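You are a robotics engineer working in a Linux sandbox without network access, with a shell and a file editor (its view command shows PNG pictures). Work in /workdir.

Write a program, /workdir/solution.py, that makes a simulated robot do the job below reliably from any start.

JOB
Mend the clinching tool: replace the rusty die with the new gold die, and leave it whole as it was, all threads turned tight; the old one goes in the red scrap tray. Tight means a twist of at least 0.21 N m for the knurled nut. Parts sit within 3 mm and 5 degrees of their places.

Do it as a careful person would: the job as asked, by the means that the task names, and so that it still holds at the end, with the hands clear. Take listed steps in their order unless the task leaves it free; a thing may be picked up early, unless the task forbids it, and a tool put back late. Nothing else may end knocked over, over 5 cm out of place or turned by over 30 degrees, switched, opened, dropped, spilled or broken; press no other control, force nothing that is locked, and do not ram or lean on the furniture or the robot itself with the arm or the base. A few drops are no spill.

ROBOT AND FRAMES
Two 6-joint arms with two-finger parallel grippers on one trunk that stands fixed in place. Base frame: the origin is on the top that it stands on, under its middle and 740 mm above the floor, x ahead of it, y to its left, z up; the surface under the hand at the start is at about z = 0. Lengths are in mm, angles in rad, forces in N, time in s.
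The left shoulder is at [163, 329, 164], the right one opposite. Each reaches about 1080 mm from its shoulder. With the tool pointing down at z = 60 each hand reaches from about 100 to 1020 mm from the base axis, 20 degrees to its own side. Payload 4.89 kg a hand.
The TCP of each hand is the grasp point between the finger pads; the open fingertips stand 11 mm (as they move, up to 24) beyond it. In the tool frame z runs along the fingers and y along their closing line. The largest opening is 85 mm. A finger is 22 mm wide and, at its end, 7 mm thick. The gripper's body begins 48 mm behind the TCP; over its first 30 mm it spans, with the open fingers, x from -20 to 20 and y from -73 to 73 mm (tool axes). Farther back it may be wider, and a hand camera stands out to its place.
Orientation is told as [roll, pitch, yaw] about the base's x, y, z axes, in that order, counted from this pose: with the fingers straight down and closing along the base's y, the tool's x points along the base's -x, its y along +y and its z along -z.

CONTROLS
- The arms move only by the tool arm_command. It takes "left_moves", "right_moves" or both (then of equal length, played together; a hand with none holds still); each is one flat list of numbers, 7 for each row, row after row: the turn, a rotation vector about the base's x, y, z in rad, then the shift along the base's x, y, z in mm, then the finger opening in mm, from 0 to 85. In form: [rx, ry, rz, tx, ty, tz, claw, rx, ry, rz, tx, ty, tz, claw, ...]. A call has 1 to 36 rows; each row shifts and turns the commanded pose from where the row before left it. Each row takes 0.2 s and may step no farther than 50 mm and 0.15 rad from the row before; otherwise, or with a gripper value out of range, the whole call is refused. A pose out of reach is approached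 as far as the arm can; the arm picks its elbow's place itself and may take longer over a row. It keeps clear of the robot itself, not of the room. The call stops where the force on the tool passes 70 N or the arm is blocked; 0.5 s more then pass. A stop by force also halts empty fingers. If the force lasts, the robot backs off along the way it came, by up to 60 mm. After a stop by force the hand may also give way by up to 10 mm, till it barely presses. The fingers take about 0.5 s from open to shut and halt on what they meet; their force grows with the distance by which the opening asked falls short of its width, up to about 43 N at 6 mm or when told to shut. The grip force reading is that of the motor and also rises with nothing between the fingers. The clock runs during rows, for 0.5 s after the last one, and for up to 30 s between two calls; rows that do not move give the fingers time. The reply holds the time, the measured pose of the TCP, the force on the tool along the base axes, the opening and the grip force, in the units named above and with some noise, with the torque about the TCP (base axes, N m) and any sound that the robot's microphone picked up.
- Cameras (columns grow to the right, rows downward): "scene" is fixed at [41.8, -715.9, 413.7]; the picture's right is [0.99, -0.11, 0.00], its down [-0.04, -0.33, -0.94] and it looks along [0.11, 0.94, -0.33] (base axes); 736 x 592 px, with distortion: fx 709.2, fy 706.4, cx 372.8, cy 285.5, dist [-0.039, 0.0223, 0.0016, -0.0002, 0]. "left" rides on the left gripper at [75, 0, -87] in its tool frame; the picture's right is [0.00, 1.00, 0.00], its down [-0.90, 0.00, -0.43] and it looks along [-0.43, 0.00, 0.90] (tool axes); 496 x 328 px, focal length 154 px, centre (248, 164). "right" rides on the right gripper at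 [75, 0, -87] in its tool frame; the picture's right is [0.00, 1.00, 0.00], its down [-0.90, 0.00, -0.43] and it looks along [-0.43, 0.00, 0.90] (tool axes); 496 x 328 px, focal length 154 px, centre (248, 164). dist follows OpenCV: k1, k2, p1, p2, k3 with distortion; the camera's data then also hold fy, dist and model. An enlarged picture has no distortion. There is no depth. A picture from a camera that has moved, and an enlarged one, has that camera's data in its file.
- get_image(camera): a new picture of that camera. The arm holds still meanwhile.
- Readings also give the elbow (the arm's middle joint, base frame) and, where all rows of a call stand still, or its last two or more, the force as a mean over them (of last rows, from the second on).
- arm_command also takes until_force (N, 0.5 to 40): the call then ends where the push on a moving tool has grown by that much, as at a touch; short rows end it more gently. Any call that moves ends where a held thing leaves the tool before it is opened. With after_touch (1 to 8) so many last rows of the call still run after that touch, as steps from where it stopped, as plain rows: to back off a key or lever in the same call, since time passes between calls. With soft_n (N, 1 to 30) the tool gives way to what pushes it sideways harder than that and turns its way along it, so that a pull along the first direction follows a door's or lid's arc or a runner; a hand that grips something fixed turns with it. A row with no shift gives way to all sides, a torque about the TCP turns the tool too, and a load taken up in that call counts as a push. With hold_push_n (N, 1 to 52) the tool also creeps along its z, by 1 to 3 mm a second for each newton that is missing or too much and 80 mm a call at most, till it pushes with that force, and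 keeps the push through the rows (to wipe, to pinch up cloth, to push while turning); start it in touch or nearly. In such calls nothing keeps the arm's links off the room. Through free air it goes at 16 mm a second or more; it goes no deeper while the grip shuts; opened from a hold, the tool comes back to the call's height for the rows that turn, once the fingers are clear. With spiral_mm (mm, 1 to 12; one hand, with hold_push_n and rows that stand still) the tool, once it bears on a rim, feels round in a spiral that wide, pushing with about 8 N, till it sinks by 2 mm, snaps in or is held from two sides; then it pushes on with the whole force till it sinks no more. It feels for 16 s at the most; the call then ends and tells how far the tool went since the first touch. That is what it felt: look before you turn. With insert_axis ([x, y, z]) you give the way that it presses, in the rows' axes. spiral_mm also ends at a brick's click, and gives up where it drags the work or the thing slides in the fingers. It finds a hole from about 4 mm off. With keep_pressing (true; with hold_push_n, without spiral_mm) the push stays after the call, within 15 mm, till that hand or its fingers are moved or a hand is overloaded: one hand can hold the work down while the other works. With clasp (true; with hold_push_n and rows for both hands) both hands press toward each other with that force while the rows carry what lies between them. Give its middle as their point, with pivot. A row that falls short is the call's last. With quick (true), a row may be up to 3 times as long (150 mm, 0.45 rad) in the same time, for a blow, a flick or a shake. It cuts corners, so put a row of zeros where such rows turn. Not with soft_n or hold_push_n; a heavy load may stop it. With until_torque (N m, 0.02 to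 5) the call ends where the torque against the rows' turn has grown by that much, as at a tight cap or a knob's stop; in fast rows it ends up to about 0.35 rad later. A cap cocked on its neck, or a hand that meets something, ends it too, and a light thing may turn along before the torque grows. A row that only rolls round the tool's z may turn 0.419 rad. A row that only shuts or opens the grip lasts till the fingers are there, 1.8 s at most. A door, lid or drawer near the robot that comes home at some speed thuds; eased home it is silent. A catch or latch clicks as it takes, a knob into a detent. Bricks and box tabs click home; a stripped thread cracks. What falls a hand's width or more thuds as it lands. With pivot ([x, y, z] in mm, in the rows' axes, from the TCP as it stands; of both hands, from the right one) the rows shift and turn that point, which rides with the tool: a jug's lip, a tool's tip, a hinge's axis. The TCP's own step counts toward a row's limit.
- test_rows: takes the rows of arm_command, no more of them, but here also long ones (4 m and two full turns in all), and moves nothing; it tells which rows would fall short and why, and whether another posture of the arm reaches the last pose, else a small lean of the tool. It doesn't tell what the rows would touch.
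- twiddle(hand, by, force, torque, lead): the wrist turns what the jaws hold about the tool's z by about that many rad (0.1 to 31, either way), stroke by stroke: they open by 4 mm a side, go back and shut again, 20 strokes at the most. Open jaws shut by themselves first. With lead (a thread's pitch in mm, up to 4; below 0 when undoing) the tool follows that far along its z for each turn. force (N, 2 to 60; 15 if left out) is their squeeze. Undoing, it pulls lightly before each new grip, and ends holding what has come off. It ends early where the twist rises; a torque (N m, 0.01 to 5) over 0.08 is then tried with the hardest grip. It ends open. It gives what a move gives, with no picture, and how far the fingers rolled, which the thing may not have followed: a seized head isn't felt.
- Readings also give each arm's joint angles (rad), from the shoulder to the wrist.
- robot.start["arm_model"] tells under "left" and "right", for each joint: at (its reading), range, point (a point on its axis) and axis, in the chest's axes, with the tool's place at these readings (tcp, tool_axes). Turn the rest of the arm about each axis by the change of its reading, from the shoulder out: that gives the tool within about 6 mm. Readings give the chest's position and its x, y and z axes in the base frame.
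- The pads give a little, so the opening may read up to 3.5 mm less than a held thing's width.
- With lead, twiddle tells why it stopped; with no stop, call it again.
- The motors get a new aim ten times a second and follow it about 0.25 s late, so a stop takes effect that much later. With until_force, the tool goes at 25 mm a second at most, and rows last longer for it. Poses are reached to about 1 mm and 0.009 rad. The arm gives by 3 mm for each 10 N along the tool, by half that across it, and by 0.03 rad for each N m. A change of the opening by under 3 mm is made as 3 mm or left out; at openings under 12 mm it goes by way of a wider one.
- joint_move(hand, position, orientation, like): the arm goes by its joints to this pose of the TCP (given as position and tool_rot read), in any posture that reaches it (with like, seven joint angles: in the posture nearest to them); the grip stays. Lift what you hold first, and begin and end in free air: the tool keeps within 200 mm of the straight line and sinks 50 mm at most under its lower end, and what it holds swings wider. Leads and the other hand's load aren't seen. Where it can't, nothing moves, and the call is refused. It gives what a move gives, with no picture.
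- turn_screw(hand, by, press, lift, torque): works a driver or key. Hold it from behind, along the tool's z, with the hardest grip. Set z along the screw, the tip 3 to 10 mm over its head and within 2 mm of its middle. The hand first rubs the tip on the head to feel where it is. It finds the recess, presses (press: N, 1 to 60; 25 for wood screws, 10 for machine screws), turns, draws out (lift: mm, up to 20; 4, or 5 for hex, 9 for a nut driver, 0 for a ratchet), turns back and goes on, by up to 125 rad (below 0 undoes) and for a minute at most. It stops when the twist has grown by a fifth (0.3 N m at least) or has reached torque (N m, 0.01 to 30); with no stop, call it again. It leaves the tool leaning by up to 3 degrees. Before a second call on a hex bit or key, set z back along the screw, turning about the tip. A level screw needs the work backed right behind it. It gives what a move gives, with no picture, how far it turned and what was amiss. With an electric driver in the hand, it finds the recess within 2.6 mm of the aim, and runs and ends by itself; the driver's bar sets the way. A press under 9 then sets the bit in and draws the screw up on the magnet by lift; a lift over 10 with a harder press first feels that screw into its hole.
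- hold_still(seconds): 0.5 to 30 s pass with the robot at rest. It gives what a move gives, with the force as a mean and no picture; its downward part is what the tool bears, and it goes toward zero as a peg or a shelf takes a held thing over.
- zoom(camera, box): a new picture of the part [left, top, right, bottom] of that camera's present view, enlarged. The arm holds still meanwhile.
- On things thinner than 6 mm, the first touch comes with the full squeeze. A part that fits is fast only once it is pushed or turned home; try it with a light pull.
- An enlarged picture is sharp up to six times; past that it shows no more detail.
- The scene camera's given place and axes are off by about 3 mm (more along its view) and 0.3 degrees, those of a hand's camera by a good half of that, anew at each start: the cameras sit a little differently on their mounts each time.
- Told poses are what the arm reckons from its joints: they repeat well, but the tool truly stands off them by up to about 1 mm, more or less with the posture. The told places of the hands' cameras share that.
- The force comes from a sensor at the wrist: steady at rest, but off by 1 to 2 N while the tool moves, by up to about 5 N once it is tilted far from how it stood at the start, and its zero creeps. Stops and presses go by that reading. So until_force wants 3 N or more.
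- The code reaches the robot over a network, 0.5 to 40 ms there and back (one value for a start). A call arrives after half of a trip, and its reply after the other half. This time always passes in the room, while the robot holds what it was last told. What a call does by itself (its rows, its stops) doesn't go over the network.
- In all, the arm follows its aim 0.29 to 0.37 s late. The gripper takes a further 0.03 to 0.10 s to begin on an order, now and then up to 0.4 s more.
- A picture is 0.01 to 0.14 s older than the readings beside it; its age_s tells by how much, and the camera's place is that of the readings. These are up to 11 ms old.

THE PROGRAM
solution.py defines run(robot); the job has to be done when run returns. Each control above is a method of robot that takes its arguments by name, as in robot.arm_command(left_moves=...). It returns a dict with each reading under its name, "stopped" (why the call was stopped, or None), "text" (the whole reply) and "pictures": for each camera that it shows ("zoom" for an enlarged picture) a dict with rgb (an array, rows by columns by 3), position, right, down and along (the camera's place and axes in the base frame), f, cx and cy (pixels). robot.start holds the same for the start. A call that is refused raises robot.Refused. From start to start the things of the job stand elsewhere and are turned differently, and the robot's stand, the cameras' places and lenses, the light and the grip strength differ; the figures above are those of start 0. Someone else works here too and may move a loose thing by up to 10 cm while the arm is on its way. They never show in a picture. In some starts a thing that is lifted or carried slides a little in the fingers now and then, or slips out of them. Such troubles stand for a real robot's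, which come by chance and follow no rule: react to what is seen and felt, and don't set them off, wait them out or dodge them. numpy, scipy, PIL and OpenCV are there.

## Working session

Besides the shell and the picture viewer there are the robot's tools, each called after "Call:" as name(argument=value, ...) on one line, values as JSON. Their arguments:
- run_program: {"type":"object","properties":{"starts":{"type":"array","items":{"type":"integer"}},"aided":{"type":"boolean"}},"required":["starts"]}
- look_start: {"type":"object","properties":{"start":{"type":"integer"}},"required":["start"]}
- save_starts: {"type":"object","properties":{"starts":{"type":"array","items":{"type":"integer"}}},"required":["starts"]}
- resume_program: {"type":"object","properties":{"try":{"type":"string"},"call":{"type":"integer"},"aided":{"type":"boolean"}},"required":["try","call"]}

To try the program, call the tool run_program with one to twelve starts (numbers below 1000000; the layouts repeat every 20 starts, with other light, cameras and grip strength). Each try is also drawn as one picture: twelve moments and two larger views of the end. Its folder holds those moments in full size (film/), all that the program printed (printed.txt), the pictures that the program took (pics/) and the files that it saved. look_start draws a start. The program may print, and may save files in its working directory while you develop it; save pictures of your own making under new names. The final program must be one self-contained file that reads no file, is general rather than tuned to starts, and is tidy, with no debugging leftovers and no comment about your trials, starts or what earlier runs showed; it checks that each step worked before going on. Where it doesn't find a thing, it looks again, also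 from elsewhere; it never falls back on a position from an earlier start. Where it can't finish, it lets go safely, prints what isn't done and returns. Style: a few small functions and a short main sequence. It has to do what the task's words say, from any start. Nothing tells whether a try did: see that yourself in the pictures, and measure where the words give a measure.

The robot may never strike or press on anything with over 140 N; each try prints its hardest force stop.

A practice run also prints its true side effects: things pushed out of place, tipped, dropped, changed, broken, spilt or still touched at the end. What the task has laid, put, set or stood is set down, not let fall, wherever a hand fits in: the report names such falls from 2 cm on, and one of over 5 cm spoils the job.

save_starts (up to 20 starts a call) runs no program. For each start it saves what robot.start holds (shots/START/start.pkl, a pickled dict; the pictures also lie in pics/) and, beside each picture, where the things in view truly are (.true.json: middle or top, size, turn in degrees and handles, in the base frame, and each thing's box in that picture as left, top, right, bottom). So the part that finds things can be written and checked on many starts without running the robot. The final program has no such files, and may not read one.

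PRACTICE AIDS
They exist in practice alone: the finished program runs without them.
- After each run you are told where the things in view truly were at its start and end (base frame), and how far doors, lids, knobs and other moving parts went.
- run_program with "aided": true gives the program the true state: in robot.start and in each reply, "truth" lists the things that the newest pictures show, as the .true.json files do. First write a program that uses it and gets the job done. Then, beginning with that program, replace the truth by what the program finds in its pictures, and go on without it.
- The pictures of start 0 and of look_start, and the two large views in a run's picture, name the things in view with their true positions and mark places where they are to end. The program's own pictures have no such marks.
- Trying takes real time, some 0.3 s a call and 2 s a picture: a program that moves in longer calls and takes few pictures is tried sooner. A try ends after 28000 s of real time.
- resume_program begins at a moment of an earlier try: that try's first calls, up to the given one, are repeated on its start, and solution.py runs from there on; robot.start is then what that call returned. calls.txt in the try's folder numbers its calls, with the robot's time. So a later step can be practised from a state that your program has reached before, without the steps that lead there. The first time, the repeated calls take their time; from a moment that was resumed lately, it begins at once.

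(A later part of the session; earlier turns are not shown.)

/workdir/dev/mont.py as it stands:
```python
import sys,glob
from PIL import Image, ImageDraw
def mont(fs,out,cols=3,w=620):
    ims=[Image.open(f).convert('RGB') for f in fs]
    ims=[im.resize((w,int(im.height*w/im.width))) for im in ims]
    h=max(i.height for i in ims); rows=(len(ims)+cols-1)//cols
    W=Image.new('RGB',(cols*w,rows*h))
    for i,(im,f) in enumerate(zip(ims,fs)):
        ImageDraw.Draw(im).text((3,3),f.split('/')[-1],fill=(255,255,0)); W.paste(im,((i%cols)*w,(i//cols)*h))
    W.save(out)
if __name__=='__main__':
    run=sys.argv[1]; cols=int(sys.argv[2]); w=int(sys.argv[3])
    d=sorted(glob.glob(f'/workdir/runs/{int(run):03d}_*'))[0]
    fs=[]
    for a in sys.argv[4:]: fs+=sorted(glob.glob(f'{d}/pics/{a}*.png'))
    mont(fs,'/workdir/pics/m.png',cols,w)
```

Call:
run_program(starts=[3], aided=true)

```text
start 3: the program ran to its end; ended at 28 s after 139 calls; force stops 0; side effects: none; picture: runs/008_start3/film.png
truly, at the start (base frame, mm): guide bridge middle [280.0, 100.0, 53.0], turned -90.0 degrees; red spring sleeve middle [280.0, 100.0, 71.0], turned -90.0 degrees; punch middle [280.0, 100.0, 70.0], turned -90.0 degrees; knurled nut middle [280.0, 160.0, 65.0], turned -90.0 degrees; knurled nut middle [280.0, 40.0, 65.0], turned -90.0 degrees; red scrap tray top [260.0, -182.0, 4.0], turned -97.0 degrees; leaflet middle [540.0, 62.0, 133.0], turned -104.0 degrees; parts block middle [360.0, 480.0, 13.0], turned -90.0 degrees; red scrap tray middle [260.0, -182.0, 18.0], turned -97.0 degrees
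truly, at the end (base frame, mm): gold die middle [144.0, 168.0, 13.0], turned 145.0 degrees; guide bridge middle [280.0, 100.0, 53.0], turned -90.0 degrees; red spring sleeve middle [280.0, 100.0, 71.0], turned -90.0 degrees; punch middle [280.0, 100.0, 70.0], turned -90.0 degrees; knurled nut middle [280.0, 160.0, 65.0], turned -90.0 degrees; knurled nut middle [280.0, 40.0, 65.0], turned -90.0 degrees; red scrap tray top [260.0, -182.0, 4.0], turned -97.0 degrees; leaflet middle [540.0, 62.0, 133.0], turned -104.0 degrees; red scrap tray middle [260.0, -182.0, 18.0], turned -97.0 degrees
 rad'), (-0.8, 'row 2 body;  31.0 mm and 0.0 rad'), (0, 'ok'), (0.8, 'ok'), (1.57, 'row 2 body;  31.0 mm and 0.0 rad'), (2.4, 'row 2 body;  31.0 mm and 0.0 rad'), (3.1, 'ok')]
die 144 238 [(-1.57, 'ok'), (-0.8, 'ok'), (0, 'ok'), (0.8, 'ok'), (1.57, 'ok'), (2.4, 'ok'), (3.1, 'ok')]
die 150 268 [(-1.57, 'ok'), (-0.8, 'ok'), (0, 'ok'), (0.8, 'ok'), (1.57, 'ok'), (2.4, 'ok'), (3.1, 'ok')]
die 222 324 [(-1.57, 'ok'), (-0.8, 'ok'), (0, 'ok'), (0.8, 'ok'), (1.57, 'ok'), (2.4, 'ok'), (3.1, 'ok')]
die 100 290 [(-1.57, 'row 2 other arm;  118.0 mm and 0.0 rad'), (-0.8, 'row 2 other arm;  91.0 mm and 0.0 rad'), (0, 'row 1 other arm;  4.0 mm and 0.017 rad'), (0.8, 'row 2 other arm;  115.0 mm and 0.0 rad'), (1.57, 'ok'), (2.4, 'ok'), (3.1, 'row 1 other arm;  3.0 mm and 0.017 rad')]
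die 60 280 [(-1.57, 'row 2 other arm;  108.0 mm and 0.0 rad'), (-0.8, 'row 2 body;  16.0 mm and 0.0 rad'), (0, 'row 2 other arm;  125.0 mm and 0.0 rad'), (0.8, 'row 2 body;  60.0 mm and 0.0 rad'), (1.57, 'ok'), (2.4, 'row 2 body;  18.0 mm and 0.0 rad'), (3.1, 'row 2 other arm;  125.0 mm and 0.0 rad')]
die 30 150 [(-1.57, 'row 2 body;  27.0 mm and 0.0 rad'), (-0.8, 'row 2 body;  30.0 mm and 0.0 rad'), (0, 'row 2 body;  31.0 mm and 0.0 rad'), (0.8, 'row 2 body;  31.0 mm and 0.0 rad'), (1.57, 'row 2 body;  30.0 mm and 0.0 rad'), (2.4, 'row 2 body;  27.0 mm and 0.0 rad'), (3.1, 'row 2 body;  26.0 mm and 0.0 rad')]
die -40 250 [(-1.57, 'row 2 joint 6 at its end (1 is at shoulder);  98.0 mm and 0.017 rad'), (-0.8, 'ok'), (0, 'ok'), (0.8, 'ok'), (1.57, 'ok'), (2.4, 'ok'), (3.1, 'ok')]
nut 180 -60 ['ok', 'ok']
nut 180 0 ['ok', 'ok']
nut 180 60 ['ok', 'ok']
nut 180 260 ['ok', 'ok']
nut 280 -60 ['ok', 'ok']
tray 167 -113 [(-1.57, 'ok'), (0, 'ok'), (1.57, 'ok')]
tray 171 -257 [(-1.57, 'row 1 body;  9.0 mm and 0.052 rad'), (0, 'row 2 body;  104.0 mm and 0.0 rad'), (1.57, 'row 1 body;  9.0 mm and 0.017 rad')]
tray 218 -243 [(-1.57, 'ok'), (0, 'ok'), (1.57, 'ok')]
tray 418 -339 [(-1.57, 'ok'), (0, 'ok'), (1.57, 'ok')]
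tray 240 -129 [(-1.57, 'ok'), (0, 'ok'), (1.57, 'ok')]
tray 285 -351 [(-1.57, 'row 2 body;  4.0 mm and 0.0 rad'), (0, 'row 2 body;  5.0 mm and 0.0 rad'), (1.57, 'row 2 body;  4.0 mm and 0.0 rad')]
tray 130 -260 [(-1.57, 'row 1 body;  29.0 mm and 0.175 rad'), (0, 'row 2 body;  121.0 mm and 0.0 rad'), (1.57, 'row 1 body;  25.0 mm and 0.035 rad')]
tray 200 -340 [(-1.57, 'row 1 body;  60.0 mm and 0.314 rad'), (0, 'row 1 body;  22.0 mm and 0.052 rad'), (1.57, 'row 1 body;  64.0 mm and 0.07 rad')]
```

```bash
cd /workdir; cut -c1-400 runs/008_start3/printed.txt | head -20; python3 dev/mont.py 8 3 620 '0[0-9][1-9]_right' '0[1-9]0_right' '1*_right'
```

```text
[-2.857, 0.133, 0.0, 1.295, 1.426, 1.571, -0.204] [7.9, 442.1, 584.8] [-424.7  700.7  399.6]
[1.056, 0.073, 0.0, 1.538, 1.606, 1.571, 0.058]
hole 260 305 [(0, 'ok'), (-0.2, 'ok'), (-0.35, 'ok'), (-0.5, 'ok')]
hole 260 405 [(0, 'ok'), (-0.2, 'ok'), (-0.35, 'ok'), (-0.5, 'ok')]
hole 260 455 [(0, 'row 1 joint 3 at its end (1 is at shoulder);  5.0 mm and 0.0 rad'), (-0.2, 'ok'), (-0.35, 'ok'), (-0.5, 'ok')]
hole 260 505 [(0, 'row 1 joint 3 at its end (1 is at shoulder);  66.0 mm and 0.052 rad'), (-0.2, 'ok'), (-0.35, 'ok'), (-0.5, 'ok')]
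hole 360 405 [(0, 'ok'), (-0.2, 'ok'), (-0.35, 'ok'), (-0.5, 'ok')]
hole 360 455 [(0, 'row 1 joint 3 at its end (1 is at shoulder);  39.0 mm and 0.017 rad'), (-0.2, 'ok'), (-0.35, 'ok'), (-0.5, 'ok')]
hole 360 555 [(0, 'row 1 joint 3 at its end (1 is at shoulder);  152.0 mm and 0.07 rad'), (-0.2, 'row 1 joint 3 at its end (1 is at shoulder);  93.0 mm and 0.07 rad'), (-0.35, 'row 1 joint 3 at its end (1 is at shoulder);  41.0 mm and 0.035 rad'), (-0.5, 'ok')]
die 15 276 [(-1.57, 'row 2 other arm;  80.0 mm and 0.0 rad'), (-0.8, 'row 2 body;  20.0 mm and 0.0 rad'), (0, 'row 2 other arm;  88.0 mm and 0.0 rad'), (0.8, 'ok'), (1.57, 'ok'), (2.4, 'row 2 body;  56.0 mm and 0.0 rad'), (3.1, 'row 2 other arm;  95.0 mm and 0.0 rad')]
die 86 44 [(-1.57, 'row 2 body;  31.0 mm and 0.0 rad'), (-0.8, 'row 2 body;  31.0 mm and 0.0 rad'), (0, 'ok'), (0.8, 'ok'), (1.57, 'row 2 body;  31.0 mm and 0.0 rad'), (2.4, 'row 2 body;  31.0 mm and 0.0 rad'), (3.1, 'ok')]
die 144 238 [(-1.57, 'ok'), (-0.8, 'ok'), (0, 'ok'), (0.8, 'ok'), (1.57, 'ok'), (2.4, 'ok'), (3.1, 'ok')]
die 150 268 [(-1.57, 'ok'), (-0.8, 'ok'), (0, 'ok'), (0.8, 'ok'), (1.57, 'ok'), (2.4, 'ok'), (3.1, 'ok')]
die 222 324 [(-1.57, 'ok'), (-0.8, 'ok'), (0, 'ok'), (0.8, 'ok'), (1.57, 'ok'), (2.4, 'ok'), (3.1, 'ok')]
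die 100 290 [(-1.57, 'row 2 other arm;  118.0 mm and 0.0 rad'), (-0.8, 'row 2 other arm;  91.0 mm and 0.0 rad'), (0, 'row 1 other arm;  4.0 mm and 0.017 rad'), (0.8, 'row 2 other arm;  115.0 mm and 0.0 rad'), (1.57, 'ok'), (2.4, 'ok'), (3.1, 'row 1 other arm;  3.0 mm and 0.017 rad')]
die 60 280 [(-1.57, 'row 2 other arm;  108.0 mm and 0.0 rad'), (-0.8, 'row 2 body;  16.0 mm and 0.0 rad'), (0, 'row 2 other arm;  125.0 mm and 0.0 rad'), (0.8, 'row 2 body;  60.0 mm and 0.0 rad'), (1.57, 'ok'), (2.4, 'row 2 body;  18.0 mm and 0.0 rad'), (3.1, 'row 2 other arm;  125.0 mm and 0.0 rad')]
die 30 150 [(-1.57, 'row 2 body;  27.0 mm and 0.0 rad'), (-0.8, 'row 2 body;  30.0 mm and 0.0 rad'), (0, 'row 2 body;  31.0 mm and 0.0 rad'), (0.8, 'row 2 body;  31.0 mm and 0.0 rad'), (1.57, 'row 2 body;  30.0 mm and 0.0 rad'), (2.4, 'row 2 body;  27.0 mm and 0.0 rad'), (3.1, 'row 2 body;  26.0 mm and 0.0 rad')]
die -40 250 [(-1.57, 'row 2 joint 6 at its end (1 is at shoulder);  98.0 mm and 0.017 rad'), (-0.8, 'ok'), (0, 'ok'), (0.8, 'ok'), (1.57, 'ok'), (2.4, 'ok'), (3.1, 'ok')]
nut 180 -60 ['ok', 'ok']
nut 180 0 ['ok', 'ok']
```

View /workdir/pics/m.png

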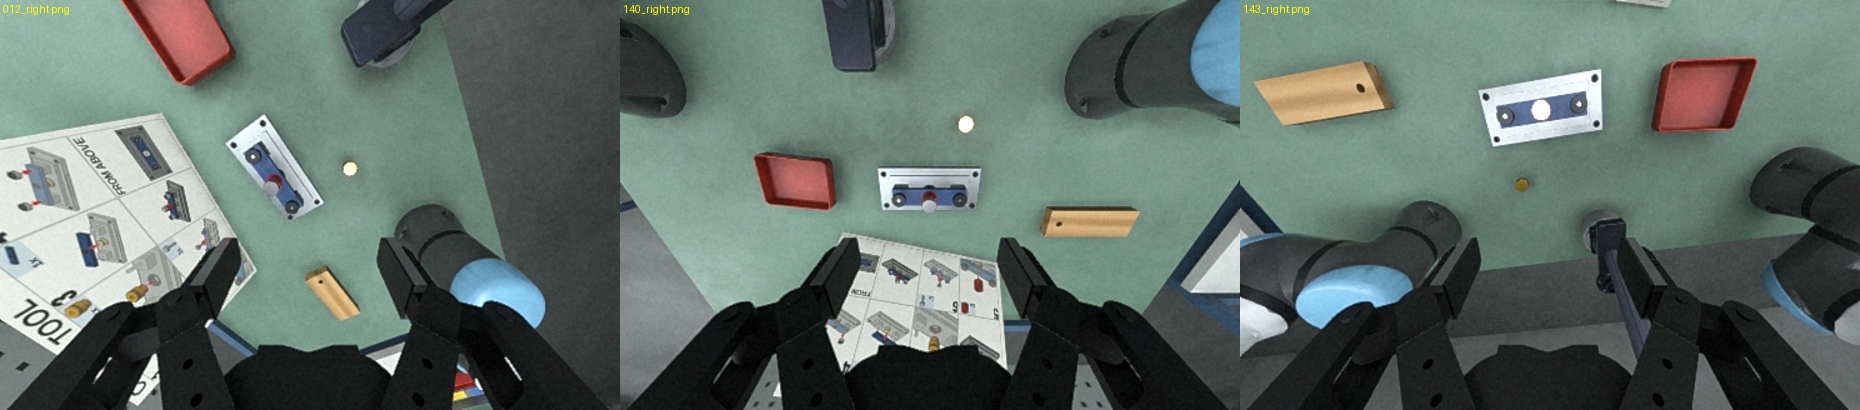

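```bash
cd /workdir; cat > dev/lib1.py <<'E'
import numpy as np, pickle, cv2, time
from scipy.spatial.transform import Rotation as Rot
np.set_printoptions(precision=3,suppress=True,linewidth=200)
R0=np.diag([-1.,1.,-1.])
def rot(yaw,lean): return Rot.from_euler('xyz',[0,lean,yaw])
class Arm:
    def __init__(s,robot,side):
        s.robot=robot; s.side=side; s.take(robot.start); s.claw=0. if s.grip>10 else min(85.,s.width); s.sync()
    def sync(s):
        s.cp=s.p.copy(); s.cR=s.R; q=s.r[s.side+'_joint angles']; y=q[0]-q[6] if s.side=='right' else q[6]-q[0]
        s.yaw=s.rpy[2]+2*np.pi*np.round((y-s.rpy[2])/(2*np.pi)); s.lean=s.rpy[1]
    def take(s,r):
        s.r=r; k=s.side
        s.p=np.array(r[k+'_position'],float); s.rpy=np.array(r[k+'_tool_rot'],float)
        s.R=Rot.from_euler('xyz',s.rpy); s.width=r[k+'_width']; s.F=np.array(r[k+'_wrist_force']); s.T=np.array(r[k+'_torque']); s.grip=r[k+'_gripper_force']
        return r
    def rows(s,p=None,yaw=None,lean=None,claw=None,n=1,rs=0.14):
        p=s.cp if p is None else np.array(p,float); yaw=s.yaw if yaw is None else yaw; lean=s.lean if lean is None else lean
        if claw is not None: s.claw=claw
        n=max(n,int(np.ceil(np.linalg.norm(p-s.cp)/45)),int(np.ceil(np.hypot(yaw-s.yaw,lean-s.lean)/rs)))
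        out=[]; d=(p-s.cp)/n
        for i in range(1,n+1):
            Q=rot(s.yaw+(yaw-s.yaw)*i/n,s.lean+(lean-s.lean)*i/n)
            out.append(list((Q*s.cR.inv()).as_rotvec())+list(d)+[s.claw]); s.cR=Q
        s.cp=p.copy(); s.yaw=yaw; s.lean=lean
        return out
    def cmd(s,rows,**kw):
        for i in range(0,len(rows),36):
            r=s.take(s.robot.arm_command(**{s.side+'_moves':[float(x) for row in rows[i:i+36] for x in row]},**kw))
            if r['stopped']: s.sync(); break
        return r
    def go(s,p=None,yaw=None,lean=None,claw=None,n=1,rs=0.14,**kw):
        return s.cmd(s.rows(p,yaw,lean,claw,n,rs),**kw)
    def by(s,d,claw=None,n=1,**kw):
        return s.go(s.cp+d,claw=claw,n=n,**kw)
    def err(s): return s.cp-s.p,(s.cR*s.R.inv()).as_rotvec()
    def trim(s):
        d,w=s.err(); return s.cmd([list(w)+list(d)+[s.claw],[0]*6+[s.claw]])
    def st(s,tag=''):
        d,w=s.err()
        print(tag,'t',s.r['t'],'p',s.p,'e',d.round(1),w,'w',s.width,'g',s.grip,'F',s.F,'T',s.T,(s.r['stopped'] or '')[:90],*extra(s.r))
    def pic(s):
        return s.robot.get_image(camera=s.side)['pictures'][s.side]
    def zoom(s,box):
        return s.robot.zoom(camera=s.side,box=[float(b) for b in box])['pictures']['zoom']
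    def cam(s):
        M=s.R.as_matrix()@R0
        return dict(position=s.p+M@[75,0,-87],right=M@[0,1,0],down=M@[-.902,0,-.432],along=M@[-.432,0,.902],f=153.5,cx=248,cy=164)
    def zoom_at(s,P,rad):
        c=s.cam(); d=np.array(P,float)-c['position']; z=d@c['along']
        u=c['cx']+c['f']*(d@c['right'])/z; v=c['cy']+c['f']*(d@c['down'])/z; h=max(27.5,c['f']*rad/z); w=h*1.5
        u=np.clip(u,w,496-w); v=np.clip(v,h,328-h)
        return s.zoom([u-w,v-h,u+w,v+h])
    def tr(s,name):
        print(name,[(t['centre'],t['yaw'],t['tilt'],t['foot_top_z']) for t in things(s.robot.get_image(camera=s.side),name)])
def things(r,name):
    return [t for t in r['truth'] if t['name']==name and 'centre' in t]
def extra(r):
    return [l for l in r['text'].split('\n') if not l.startswith(('left_','right_','chest','t:','left joints','right joints','stopped in'))]
def park_left(robot):
    L=Arm(robot,'left')
    rows=L.rows(L.p*[1,1,0]+[0,0,400])
    d=L.p[:2]-[60,420]; a0=np.arctan2(d[1],d[0])
    for a in np.linspace(a0,np.radians(150),7)[1:]:
        rows+=L.rows([60+560*np.cos(a),420+560*np.sin(a),400],a-a0)
    L.cmd(rows)
E
cat > dev/e6.py <<'E'
def run(robot):
    park_left(robot)
    A=Arm(robot,'right')
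    C=np.array([180,200,0.]); B=np.array([260,580,0.]); H=B+[0,-75,0]
    A.go(A.p*[1,1,0]+[0,0,340]); A.go(C+[0,0,340],1.35,0); A.st('hi')
    ln=-0.3; ax=rot(1.35,ln).apply([0,0,-1.])
    A.go(C+[0,0,150],1.35,ln,claw=44); A.st('above'); A.by([0,0,0],n=3); A.st('settle'); A.trim(); A.st('trim');A.trim(); A.st('trim')
    off=np.array([0,0,88.5])-23.5*ax
    A.go(C+off); A.st('down');A.by([0,0,0],n=3); A.st('settle'); A.trim(); A.st('trim')
    A.go(claw=0); A.st('grip'); A.zoom_at(C+[0,0,90],30)
    A.by([0,0,55],n=4); A.st('lift'); A.zoom_at(C+[0,0,125],40)
    A.go(H+off+[0,0,55]); A.go(H+off+[0,0,-10]); A.st('over hole'); A.trim(); A.st('trim'); A.zoom_at(H+[0,0,45],40)
    A.by([0,0,-32],n=8,until_force=5); A.st('in'); A.go(claw=44); A.tr('punch'); A.by([0,0,70])
    A.go(C+[0,0,150],1.35,0,claw=44); A.go(C+[0,0,84]); A.trim(); A.st('sleeve'); A.go(claw=0); A.st('grip'); A.by([0,0,45],n=3)
    S=np.array([330,330,0.])
    A.go(S+[0,0,129]); A.go(S+[0,0,34]); A.by([0,0,-10],n=5,until_force=4); A.st('set'); A.go(claw=44); A.by([0,0,110])
    N=C+[0,60,0]
    A.go(N+[0,0,130],claw=40); A.go(N+[0,0,130],-1.6); A.zoom_at(N+[0,0,65],25); A.go(N+[0,0,82]); A.trim(); A.st('nut')
    for k in range(8):
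        A.go(claw=0); A.st('grip')
        A.go(A.cp+[0,0,1.25*5.6/6.283],4.0,rs=0.41); A.st('turned')
        A.by([0,0,2]); A.by([0,0,0],n=2); A.st('pull'); 
        if A.F[2]>-2.5 and k>3: A.tr('knurled nut'); break
        A.by([0,0,-2]); A.go(claw=38); A.go(yaw=-1.6,rs=0.41); A.tr('knurled nut')
    A.by([0,0,25],n=5,until_force=8); A.st('off'); A.zoom_at(N+[0,0,75],30)
E
cat dev/lib1.py dev/e6.py > solution.py
```

```text
(no output)
```

Call:
run_program(starts=[0], aided=true)

```text
start 0: the program ran to its end; ended at 135 s after 92 calls; force stops 0; side effects: clinch nut0 is still touched; picture: runs/009_start0/film.png
truly, at the start (base frame, mm): gold die middle [86.0, 44.0, 13.0], turned -21.0 degrees; guide bridge middle [180.0, 200.0, 53.0], turned -90.0 degrees; red spring sleeve middle [180.0, 200.0, 71.0], turned -90.0 degrees; punch middle [180.0, 200.0, 70.0], turned -90.0 degrees; knurled nut middle [180.0, 260.0, 65.0], turned -90.0 degrees; knurled nut middle [180.0, 140.0, 65.0], turned -90.0 degrees; red scrap tray top [167.0, -113.0, 4.0], turned -52.0 degrees; leaflet middle [489.0, 129.0, 133.0], turned -80.0 degrees; parts block middle [260.0, 580.0, 13.0], turned -90.0 degrees; red scrap tray middle [167.0, -113.0, 18.0], turned -52.0 degrees
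truly, at the end (base frame, mm): gold die middle [86.0, 44.0, 13.0], turned -21.0 degrees; guide bridge middle [180.0, 200.0, 53.0], turned -90.0 degrees; red spring sleeve middle [330.0, 330.0, 15.0], turned -90.0 degrees; punch middle [260.0, 504.0, 33.0], turned -90.0 degrees; knurled nut middle [180.0, 260.0, 100.0], turned -4.0 degrees; knurled nut middle [180.0, 140.0, 65.0], turned -90.0 degrees; leaflet middle [490.0, 128.0, 133.0], turned -80.0 degrees; parts block middle [260.0, 580.0, 13.0], turned -90.0 degrees; red scrap tray middle [167.0, -113.0, 18.0], turned -52.0 degrees
.2  85.7] e [ 0.2 -0.2 -0.4] [ 0.002 -0.002  0.007] w 27.3 g 42.5 F [-3.2 -0.4 -0.4] T [ 0.12 -0.05 -0.05] 
pull t 84.8 p [179.8 260.2  85.7] e [ 0.2 -0.2  1.6] [ 0.004 -0.    -0.   ] w 27.3 g 43.3 F [-2.9  0.1 -2.2] T [ 0.1  -0.08 -0.04] 
knurled nut [([180.0, 260.0, 68.0], 153.0, 0, [59.0, 76.0]), ([180.0, 140.0, 65.0], -90.0, 0, [56.0, 73.0])]
grip t 91.6 p [179.8 260.5  86.1] e [ 0.2 -0.5 -0.8] [0.002 0.001 0.004] w 27.6 g 42.7 F [-1.4 -0.1 -0.5] T [ 0.04 -0.13  0.  ] 
turned t 95.0 p [179.8 260.4  87.2] e [ 0.2 -0.4 -0.7] [ 0.004 -0.     0.007] w 27.6 g 42.8 F [-0.5  0.  -0.7] T [ 0.   -0.01 -0.06] 
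pull t 97.0 p [179.8 260.4  87.2] e [ 0.2 -0.4  1.3] [ 0.004 -0.     0.009] w 27.6 g 42.9 F [-0.3  0.  -6.9] T [ 0.08 -0.05 -0.05] 
knurled nut [([180.0, 260.0, 69.0], 114.0, 0, [60.0, 77.0]), ([180.0, 140.0, 65.0], -90.0, 0, [56.0, 73.0])]
grip t 103.5 p [179.7 260.2  87.6] e [ 0.3 -0.2 -1.1] [0.001 0.002 0.005] w 27.9 g 42.9 F [-3.3  0.9 -0.1] T [ 0.   -0.05  0.  ] 
turned t 107.0 p [179.8 260.2  88.7] e [ 0.2 -0.2 -1.1] [ 0.002 -0.001  0.005] w 27.9 g 42.8 F [-3.8 -0.8 -0.4] T [ 0.09 -0.1  -0.03] 
pull t 109.0 p [179.8 260.3  88.7] e [ 0.2 -0.3  0.9] [ 0.004  0.    -0.002] w 27.9 g 42.8 F [-3.5  0.7 -5.1] T [ 0.05 -0.1  -0.03] 
knurled nut [([180.0, 260.0, 70.0], 74.0, 0, [62.0, 79.0]), ([180.0, 140.0, 65.0], -90.0, 0, [56.0, 73.0])]
grip t 115.5 p [179.9 260.4  88.8] e [ 0.1 -0.4 -1.2] [ 0.005 -0.002  0.008] w 27.3 g 42.6 F [-2.3 -0.3  0.5] T [ 0.16  0.02 -0.01] 
turned t 119.2 p [179.5 260.3  90.1] e [ 0.5 -0.3 -1.4] [-0.001 -0.002  0.005] w 27.3 g 42.4 F [-1.2 -1.1 -1.9] T [ 0.09 -0.18 -0.02] 
pull t 121.1 p [179.5 260.3  90.1] e [ 0.5 -0.3  0.6] [-0.001 -0.002  0.005] w 27.3 g 42.7 F [-1.1 -0.3 -7.3] T [ 0.08 -0.22  0.01] 
knurled nut [([180.0, 260.0, 71.0], 35.0, 0, [63.0, 80.0]), ([180.0, 140.0, 65.0], -90.0, 0, [56.0, 73.0])]
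grip t 127.7 p [179.6 260.5  90.4] e [ 0.4 -0.5 -1.7] [ 0.003 -0.     0.004] w 27.6 g 43.0 F [-2.6 -0.7 -0.5] T [ 0.13 -0.11 -0.01] 
turned t 131.1 p [180.1 260.6  91.7] e [-0.1 -0.6 -1.9] [0.002 0.001 0.002] w 27.6 g 43.0 F [-1.1 -0.4 -1.5] T [ 0.04 -0.17 -0.02] 
pull t 133.1 p [180.1 260.5  93.4] e [-0.1 -0.5 -1.6] [0.002 0.001 0.003] w 27.6 g 42.8 F [-0.6 -0.1 -1.1] T [ 0.01 -0.1  -0.02] 
knurled nut [([180.0, 260.0, 74.0], -4.0, 0, [66.0, 83.0]), ([180.0, 140.0, 65.0], -90.0, 0, [56.0, 73.0])]
off t 134.8 p [179.8 260.  119.2] e [ 0.2  0.  -2.4] [0.001 0.002 0.003] w 27.6 g 43.5 F [-0.7 -0.5 -1.5] T [ 0.07 -0.09 -0.03]
```

```bash
cd /workdir; cut -c1-250 runs/009_start0/printed.txt | head -36; python3 dev/mont.py 9 3 496 '*zoom'
```

```text
hi t 11.1 p [180.  200.5 340.2] e [ 0.  -0.5 -0.2] [ 0.002 -0.003  0.005] w 85.2 g 0.1 F [-1.4 -0.1 -0.4] T [ 0.04 -0.19  0.01] 
above t 12.7 p [180.4 200.1 150.5] e [-0.4 -0.1 -0.5] [ 0.004 -0.001  0.003] w 44.4 g 0.0 F [-1.7 -0.3 -0.4] T [ 0.05 -0.23 -0.06] 
settle t 14.0 p [180.7 200.2 150.3] e [-0.7 -0.2 -0.3] [ 0.004 -0.001  0.003] w 44.4 g 0.0 F [-1.8 -0.2 -0.4] T [ 0.01 -0.24 -0.05] 
trim t 15.1 p [179.4 200.3 150.2] e [ 0.6 -0.3 -0.2] [-0.004  0.001 -0.004] w 44.4 g 0.0 F [-0.9  0.4 -0.1] T [-0.07 -0.13 -0.02] 
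trim t 16.1 p [180.4 200.  150.1] e [-0.4  0.  -0.1] [-0.004  0.001 -0.004] w 44.4 g 0.0 F [-1.6 -0.4 -0.4] T [ 0.05 -0.23 -0.06] 
down t 17.0 p [179.  192.9 110.5] e [-0.5  0.3  0.5] [-0.002  0.     0.004] w 44.4 g 0.1 F [-1.7 -0.1 -0.6] T [ 0.03 -0.23 -0.06] 
settle t 18.3 p [178.7 192.7 110.7] e [-0.2  0.5  0.3] [-0.002  0.     0.004] w 44.4 g 0.2 F [-1.6 -0.3 -0.2] T [ 0.04 -0.2  -0.05] 
trim t 19.4 p [178.9 193.9 111. ] e [-0.4 -0.7 -0. ] [ 0.003  0.001 -0.002] w 44.4 g 0.0 F [-1.7 -0.5 -0.5] T [ 0.09 -0.22 -0.04] 
grip t 20.4 p [178.9 193.8 111.3] e [-0.4 -0.6 -0.3] [ 0.001  0.002 -0.001] w 27.6 g 43.0 F [-1.1  0.2  0.2] T [ 0.01 -0.17 -0.03] 
lift t 21.9 p [178.5 193.4 165.7] e [-0.  -0.2  0.3] [ 0.003 -0.001 -0.001] w 27.6 g 42.9 F [-0.6  0.3 -1.6] T [-0.02 -0.11 -0.05] 
over hole t 25.4 p [258.6 498.6 101. ] e [-0.1 -0.4 -0. ] [ 0.002 -0.    -0.003] w 27.6 g 42.7 F [-1.4  0.6 -1.5] T [-0.04 -0.17 -0.06] 
trim t 26.5 p [258.6 498.5 100.9] e [-0.1 -0.3  0.1] [ 0.003 -0.001 -0.001] w 27.6 g 42.5 F [-1.   0.3 -1.2] T [-0.03 -0.13 -0.04] 
in t 28.8 p [258.5 497.9  74. ] e [0. 0. 0.] [0. 0. 0.] w 27.6 g 42.5 F [-1.2  0.   0.7] T [ 0.06 -0.19 -0.06] stopped in row 8 (right hand): the force on the tool changed by as much as was asked; the 
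punch [([260.0, 504.0, 33.0], -90.0, 0, [5.0, 61.0])]
sleeve t 35.2 p [180.3 200.4  83.5] e [-0.3 -0.4  0.5] [-0.003 -0.002 -0.001] w 43.5 g 0.1 F [-0.1 -0.5 -0.1] T [ 0.09 -0.02  0.  ] 
grip t 36.9 p [180.3 200.4  83.6] e [-0.3 -0.4  0.4] [-0.003 -0.002  0.003] w 29.7 g 42.6 F [-0.9 -0.7  0.3] T [ 0.13 -0.14  0.  ] 
set t 42.9 p [330.  330.3  27.6] e [0. 0. 0.] [0. 0. 0.] w 29.7 g 42.7 F [-0.6 -0.3  0.1] T [ 0.08 -0.07 -0.01] stopped in row 5 (right hand): the force on the tool changed by as much as was asked; the 
nut t 54.5 p [180.5 260.4  81.9] e [-0.5 -0.4  0.1] [0.003 0.004 0.004] w 40.5 g 0.1 F [-0.6 -0.2 -0.2] T [ 0.04 -0.08  0.01] 
grip t 55.5 p [179.8 260.2  82.3] e [ 0.2 -0.2 -0.3] [ 0.003 -0.     0.004] w 27.9 g 43.0 F [-3.4 -1.2  0.7] T [0.11 0.01 0.01] 
turned t 59.0 p [179.8 260.6  83.3] e [ 0.2 -0.6 -0.2] [0.002 0.001 0.005] w 27.9 g 42.9 F [-0.9 -0.1 -0.2] T [ 0.06 -0.13 -0.03] 
pull t 61.0 p [179.8 260.6  83.3] e [ 0.2 -0.6  1.8] [0.002 0.001 0.004] w 27.9 g 43.2 F [-0.7  0.2 -7. ] T [ 0.05 -0.13  0.01] 
knurled nut [([180.0, 260.0, 66.0], -129.0, 0, [57.0, 74.0]), ([180.0, 140.0, 65.0], -90.0, 0, [56.0, 73.0])]
grip t 67.5 p [179.7 260.6  83.6] e [ 0.3 -0.6 -0.5] [0.003 0.001 0.006] w 27.6 g 42.9 F [-0.8 -0.3  0.2] T [ 0.07 -0.1   0.01] 
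turned t 71.0 p [179.8 260.2  84.7] e [ 0.2 -0.2 -0.5] [ 0.002 -0.001  0.005] w 27.6 g 42.5 F [-0.7 -0.6 -0.1] T [ 0.1  -0.1  -0.03] 
pull t 72.9 p [179.8 260.2  84.7] e [ 0.2 -0.2  1.5] [ 0.002 -0.001  0.005] w 27.6 g 42.3 F [-0.9  0.2 -6.6] T [ 0.05 -0.16 -0.03] 
knurled nut [([180.0, 260.0, 67.0], -168.0, 0, [58.0, 75.0]), ([180.0, 140.0, 65.0], -90.0, 0, [56.0, 73.0])]
grip t 79.4 p [179.9 260.3  84.5] e [ 0.1 -0.3 -0.3] [ 0.003 -0.     0.004] w 27.3 g 42.9 F [-2.8 -0.5  0.7] T [0.11 0.04 0.01] 
turned t 82.9 p [179.8 260.2  85.7] e [ 0.2 -0.2 -0.4] [ 0.002 -0.002  0.007] w 27.3 g 42.5 F [-3.2 -0.4 -0.4] T [ 0.12 -0.05 -0.05] 
pull t 84.8 p [179.8 260.2  85.7] e [ 0.2 -0.2  1.6] [ 0.004 -0.    -0.   ] w 27.3 g 43.3 F [-2.9  0.1 -2.2] T [ 0.1  -0.08 -0.04] 
knurled nut [([180.0, 260.0, 68.0], 153.0, 0, [59.0, 76.0]), ([180.0, 140.0, 65.0], -90.0, 0, [56.0, 73.0])]
grip t 91.6 p [179.8 260.5  86.1] e [ 0.2 -0.5 -0.8] [0.002 0.001 0.004] w 27.6 g 42.7 F [-1.4 -0.1 -0.5] T [ 0.04 -0.13  0.  ] 
turned t 95.0 p [179.8 260.4  87.2] e [ 0.2 -0.4 -0.7] [ 0.004 -0.     0.007] w 27.6 g 42.8 F [-0.5  0.  -0.7] T [ 0.   -0.01 -0.06] 
pull t 97.0 p [179.8 260.4  87.2] e [ 0.2 -0.4  1.3] [ 0.004 -0.     0.009] w 27.6 g 42.9 F [-0.3  0.  -6.9] T [ 0.08 -0.05 -0.05] 
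knurled nut [([180.0, 260.0, 69.0], 114.0, 0, [60.0, 77.0]), ([180.0, 140.0, 65.0], -90.0, 0, [56.0, 73.0])]
grip t 103.5 p [179.7 260.2  87.6] e [ 0.3 -0.2 -1.1] [0.001 0.002 0.005] w 27.9 g 42.9 F [-3.3  0.9 -0.1] T [ 0.   -0.05  0.  ] 
turned t 107.0 p [179.8 260.2  88.7] e [ 0.2 -0.2 -1.1] [ 0.002 -0.001  0.005] w 27.9 g 42.8 F [-3.8 -0.8 -0.4] T [ 0.09 -0.1  -0.03] 
```

View /workdir/pics/m.png

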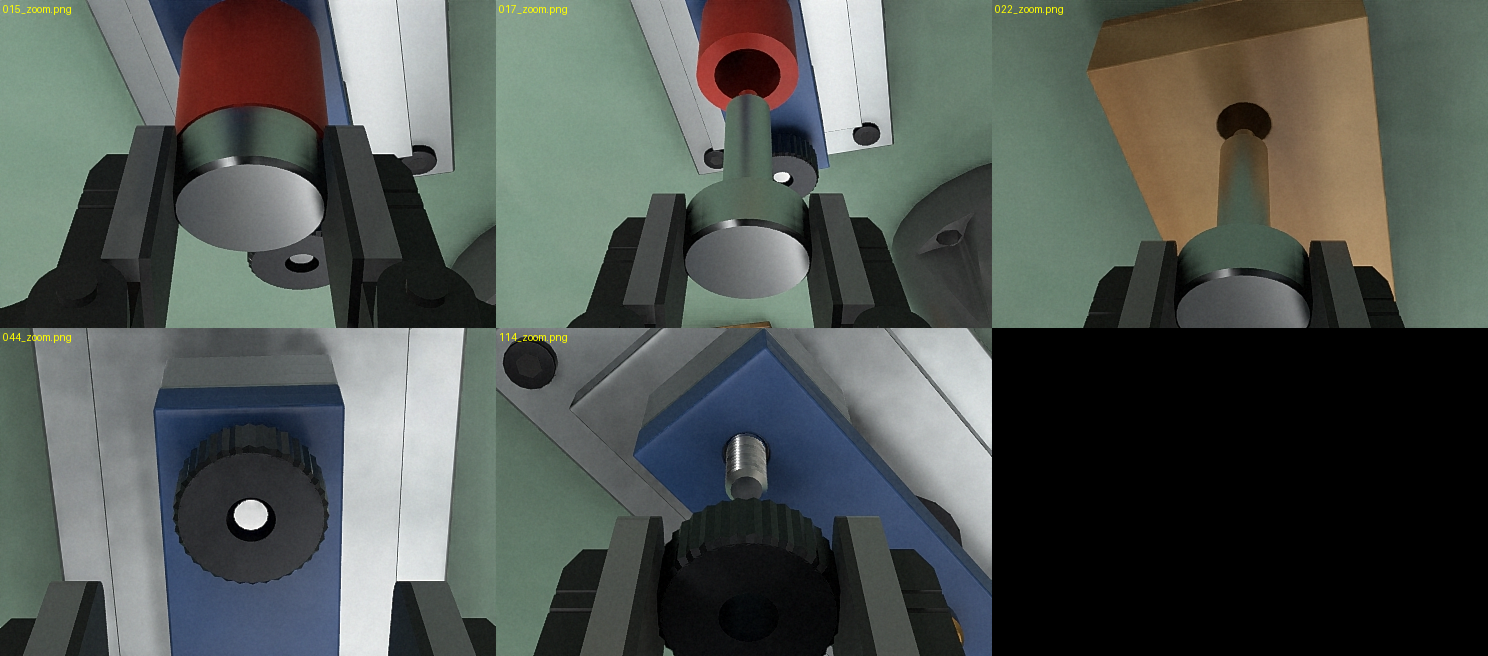

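```bash
cd /workdir; cat > dev/e7.py <<'E'
def setdown(A,P,z,claw=42):
    A.go([P[0],P[1],A.cp[2]]); A.go([P[0],P[1],z+6]); A.by([0,0,-12],n=6,until_force=4); A.st('set'); A.go(claw=claw)
def run(robot):
    A=Arm(robot,'right')
    C=np.array([180,200,0.])
    A.go(A.cp*[1,1,0]+[0,0,125],1.57)
    setdown(A,[285,270],26); A.zoom_at([285,270,10],25); A.go([285,270,60]);A.zoom_at([285,270,10],25); A.go([285,270,125])
    N=C+[0,-60,0]
    A.go(N+[0,0,125],-1.6,claw=38); A.go(N+[0,0,82])
    for k in range(7):
        A.sync()
        rows=A.rows(claw=0)+A.rows(A.cp+[0,0,1.25*5.6/6.283],4.0,rs=0.41)
        if k<6: rows+=A.rows(claw=37)+A.rows(yaw=-1.6,rs=0.41)
        A.cmd(rows); A.st('stroke')
    A.by([0,0,25],n=5,until_force=8); A.st('off')
    A.go(A.cp*[1,1,0]+[0,0,125],1.57)
    setdown(A,[285,220],26); A.go([285,220,125])
    A.go(C+[0,0,125],1.57,claw=52); A.zoom_at(C+[0,0,56],70); A.go(C+[0,0,90]); A.zoom_at(C+[0,0,56],25);A.go(C+[0,0,66]); A.go(claw=0); A.st('bridge'); A.zoom_at(C+[0,0,56],70)
    A.by([0,0,25],n=8,until_force=10); A.st('lift'); A.by([0,0,30]); A.zoom_at(A.p+[0,0,-10],70)
    setdown(A,[290,100],22,52); A.tr('guide bridge'); A.go([290,100,125])
    A.go(C+[0,0,125],1.57,claw=42); A.zoom_at(C+[0,0,40],70); A.go(C+[0,0,75]); A.zoom_at(C+[0,0,35],25); A.go(C+[0,0,48]); A.go(claw=0); A.st('die')
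    A.by([0,0,15],n=8,until_force=15); A.st('lift'); A.by([0,0,60]); A.zoom_at(A.p+[0,0,-20],25);A.zoom_at(C+[0,0,20],25)
    setdown(A,[167,-113],38); A.go([167,-113,160]); A.tr('rusty die')
    A.go(C+[0,0,125],0); A.go(C+[0,0,70],0); A.zoom_at(C+[0,0,20],25); A.zoom_at(C+[0,60,58],25); A.go(C+[-60,0,80],0,-0.6); A.zoom_at(C+[0,60,58],25);A.zoom_at(C+[0,0,20],25); A.go(C+[0,0,150],0,0)
    A.go([86,44,170]); A.go([86,44,70]); A.zoom_at([86,44,15],25); A.go([86,44,33]); A.go(claw=0); A.st('gold'); A.go([86,44,170])
    A.go(C+[0,0,150],1.57); A.go(C+[0,0,62]); A.zoom_at(A.p+[0,0,-20],25); A.by([0,0,-20],n=10,until_force=6); A.st('ins'); A.tr('gold die')
    A.by([0,0,-4],n=4,until_force=20); A.st('push'); A.tr('gold die')
    A.go(claw=42); A.by([0,0,80]); A.tr('gold die')
E
cat dev/lib1.py dev/e7.py > solution.py
```

```text
(no output)
```

Call:
resume_program(try="runs/009_start0", call=92, aided=true)

```text
start 0: the program ran to its end; ended at 268 s after 81 calls; force stops 0; side effects: none; picture: runs/010_start0/film.png
truly, at the start (base frame, mm): gold die middle [86.0, 44.0, 13.0], turned -21.0 degrees; guide bridge middle [180.0, 200.0, 53.0], turned -90.0 degrees; red spring sleeve middle [180.0, 200.0, 71.0], turned -90.0 degrees; punch middle [180.0, 200.0, 70.0], turned -90.0 degrees; knurled nut middle [180.0, 260.0, 65.0], turned -90.0 degrees; knurled nut middle [180.0, 140.0, 65.0], turned -90.0 degrees; red scrap tray top [167.0, -113.0, 4.0], turned -52.0 degrees; leaflet middle [489.0, 129.0, 133.0], turned -80.0 degrees; parts block middle [260.0, 580.0, 13.0], turned -90.0 degrees; red scrap tray middle [167.0, -113.0, 18.0], turned -52.0 degrees
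truly, at the end (base frame, mm): gold die middle [78.0, 197.0, 14.0], turned 81.0 degrees; guide bridge middle [203.0, 195.0, 48.0], turned -112.0 degrees; red spring sleeve middle [330.0, 330.0, 15.0], turned -90.0 degrees; punch middle [260.0, 504.0, 33.0], turned -90.0 degrees; knurled nut middle [286.0, 271.0, 9.0], turned -135.0 degrees; knurled nut middle [180.0, 140.0, 72.0], turned 149.0 degrees; rusty die middle [180.0, 200.0, 27.0], turned -94.0 degrees; leaflet middle [490.0, 128.0, 133.0], turned -80.0 degrees; red scrap tray middle [167.0, -113.0, 18.0], turned -52.0 degrees; parts block middle [260.0, 580.0, 13.0], turned -90.0 degrees
roke t 187.5 p [178.9 138.8  88.8] e [ 0.2 -0.2 -0.5] [-0.002  0.     0.004] w 37.2 g 0.0 F [-0.4 -0.4 -0.6] T [ 0.07 -0.07 -0.02] 
stroke t 194.6 p [178.8 138.7  89.6] e [0.1 0.1 0.3] [ 0.003  0.007 -0.001] w 37.2 g 0.0 F [-0.4 -0.1 -0.7] T [ 0.04 -0.06 -0.01] 
stroke t 198.3 p [179.7 140.2  91.2] e [-0.9 -1.5 -0.5] [-0.006  0.     0.007] w 27.3 g 42.9 F [3.9 6.4 0.1] T [ 0.11 -0.16 -0.02] 
off t 199.3 p [179.5 140.   91.7] e [0. 0. 0.] [0. 0. 0.] w 27.3 g 43.2 F [-0.8  1.6  0.4] T [ 0.2  -0.15  0.02] stopped in row 3 (right hand): the force on the tool changed by as much as was asked; the 
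set t 206.7 p [284.9 219.8  24.4] e [0. 0. 0.] [0. 0. 0.] w 0.0 g 31.6 F [-1.  -0.4  0.6] T [ 0.09 -0.16  0.  ] stopped in row 6 (right hand): the force on the tool changed by as much as was asked; the 
bridge t 214.2 p [180.2 199.7  65.9] e [-0.2  0.3  0.1] [-0.002  0.003  0.001] w 36.0 g 42.9 F [-1.8 -2.9  3.1] T [ 0.11 -0.01  0.06] 
lift t 215.9 p [180.1 200.6  73.5] e [0. 0. 0.] [0. 0. 0.] w 36.0 g 43.1 F [-0.3 -0.3 -5.6] T [ 0.05 -0.05  0.  ] stopped in row 6 (right hand): the force on the tool changed by as much as was asked; the 
set t 220.4 p [289.7 100.2  24.3] e [0. 0. 0.] [0. 0. 0.] w 0.0 g 34.4 F [-0.5 -0.1  1.1] T [ 0.05 -0.13  0.01] stopped in row 4 (right hand): the force on the tool changed by as much as was asked; the 
guide bridge [([208.0, 192.0, 48.0], -119.0, 10, [27.0, 69.0])]
die t 232.6 p [183.2 202.6  64.4] e [ -3.2  -2.6 -16.4] [-0.011  0.003  0.001] w 27.6 g 29.8 F [ 5.7  1.1 34.7] T [-0.04  0.24  0.03] 
lift t 234.8 p [180.3 199.9  64.5] e [-0.3  0.1 -1.5] [-0.004  0.005  0.001] w 27.6 g 29.9 F [0.1 0.5 2. ] T [ 0.15 -0.02 -0.01] 
set t 241.0 p [ 166.9 -113.4   32.3] e [ 0.1  0.4 -0.3] [0.    0.005 0.001] w 27.6 g 29.2 F [-1.1 -0.9 -0.7] T [ 0.15 -0.18  0.02] 
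rusty die [([180.0, 200.0, 27.0], -90.0, 0, [14.0, 40.0])]
gold t 256.7 p [86.1 43.9 33.6] e [-0.1  0.1 -0.6] [-0.     0.002 -0.002] w 27.9 g 42.8 F [-0.6 -1.   0.5] T [ 0.14 -0.08  0.01] 
ins t 263.4 p [181.  202.1  82.1] e [0. 0. 0.] [0. 0. 0.] w 27.6 g 42.3 F [0.8 0.1 2.2] T [ 0.11 -0.12  0.01] stopped in row 3 (right hand): the force on the tool changed by as much as was asked; the 
gold die [([181.0, 201.0, 66.0], 63.0, 6, [51.0, 80.0])]
push t 264.9 p [180.8 201.4  82.3] e [ 0.2  0.7 -4.2] [ 0.006 -0.009 -0.001] w 27.6 g 42.9 F [ 0.8 -1.4  9.9] T [ 0.17 -0.18  0.  ] 
gold die [([181.0, 201.0, 66.0], 63.0, 6, [51.0, 81.0])]
gold die [([78.0, 197.0, 14.0], 81.0, 90, [-5.0, 33.0])]
```

```bash
cd /workdir; cut -c1-150 runs/010_start0/printed.txt | head -12; python3 dev/mont.py 10 4 480 '*zoom'
```

```text
set t 142.9 p [286.3 271.3  41.4] e [0. 0. 0.] [0. 0. 0.] w 0.0 g 32.9 F [-0.9 -0.1  0.7] T [ 0.05 -0.16  0.01] stopped in row 3 (right hand): the for
stroke t 159.6 p [179.  138.8  83. ] e [ 0.2 -0.8  0. ] [ 0.004 -0.003  0.004] w 36.3 g 0.2 F [-0.7 -0.6 -0.8] T [ 0.1  -0.12  0.  ] 
stroke t 166.5 p [179.4 138.3  84.3] e [-0.4  0.5 -0.2] [-0.004  0.     0.   ] w 37.2 g 0.1 F [-0.4 -0.9 -0.8] T [ 0.13 -0.06 -0.01] 
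stroke t 173.6 p [179.1 138.2  85.6] e [ 0.3  0.1 -0.2] [ 0.004 -0.     0.001] w 37.2 g 0.0 F [-0.4 -0.8 -0.3] T [ 0.13 -0.06 -0.01] 
stroke t 180.7 p [179.1 138.6  87.2] e [ 0.  -0.4 -0.5] [-0.    -0.002  0.004] w 37.5 g 0.1 F [-0.5  0.   0.2] T [ 0.02 -0.08 -0.02] 
stroke t 187.5 p [178.9 138.8  88.8] e [ 0.2 -0.2 -0.5] [-0.002  0.     0.004] w 37.2 g 0.0 F [-0.4 -0.4 -0.6] T [ 0.07 -0.07 -0.02] 
stroke t 194.6 p [178.8 138.7  89.6] e [0.1 0.1 0.3] [ 0.003  0.007 -0.001] w 37.2 g 0.0 F [-0.4 -0.1 -0.7] T [ 0.04 -0.06 -0.01] 
stroke t 198.3 p [179.7 140.2  91.2] e [-0.9 -1.5 -0.5] [-0.006  0.     0.007] w 27.3 g 42.9 F [3.9 6.4 0.1] T [ 0.11 -0.16 -0.02] 
off t 199.3 p [179.5 140.   91.7] e [0. 0. 0.] [0. 0. 0.] w 27.3 g 43.2 F [-0.8  1.6  0.4] T [ 0.2  -0.15  0.02] stopped in row 3 (right hand): the fo
set t 206.7 p [284.9 219.8  24.4] e [0. 0. 0.] [0. 0. 0.] w 0.0 g 31.6 F [-1.  -0.4  0.6] T [ 0.09 -0.16  0.  ] stopped in row 6 (right hand): the for
bridge t 214.2 p [180.2 199.7  65.9] e [-0.2  0.3  0.1] [-0.002  0.003  0.001] w 36.0 g 42.9 F [-1.8 -2.9  3.1] T [ 0.11 -0.01  0.06] 
lift t 215.9 p [180.1 200.6  73.5] e [0. 0. 0.] [0. 0. 0.] w 36.0 g 43.1 F [-0.3 -0.3 -5.6] T [ 0.05 -0.05  0.  ] stopped in row 6 (right hand): the f
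```

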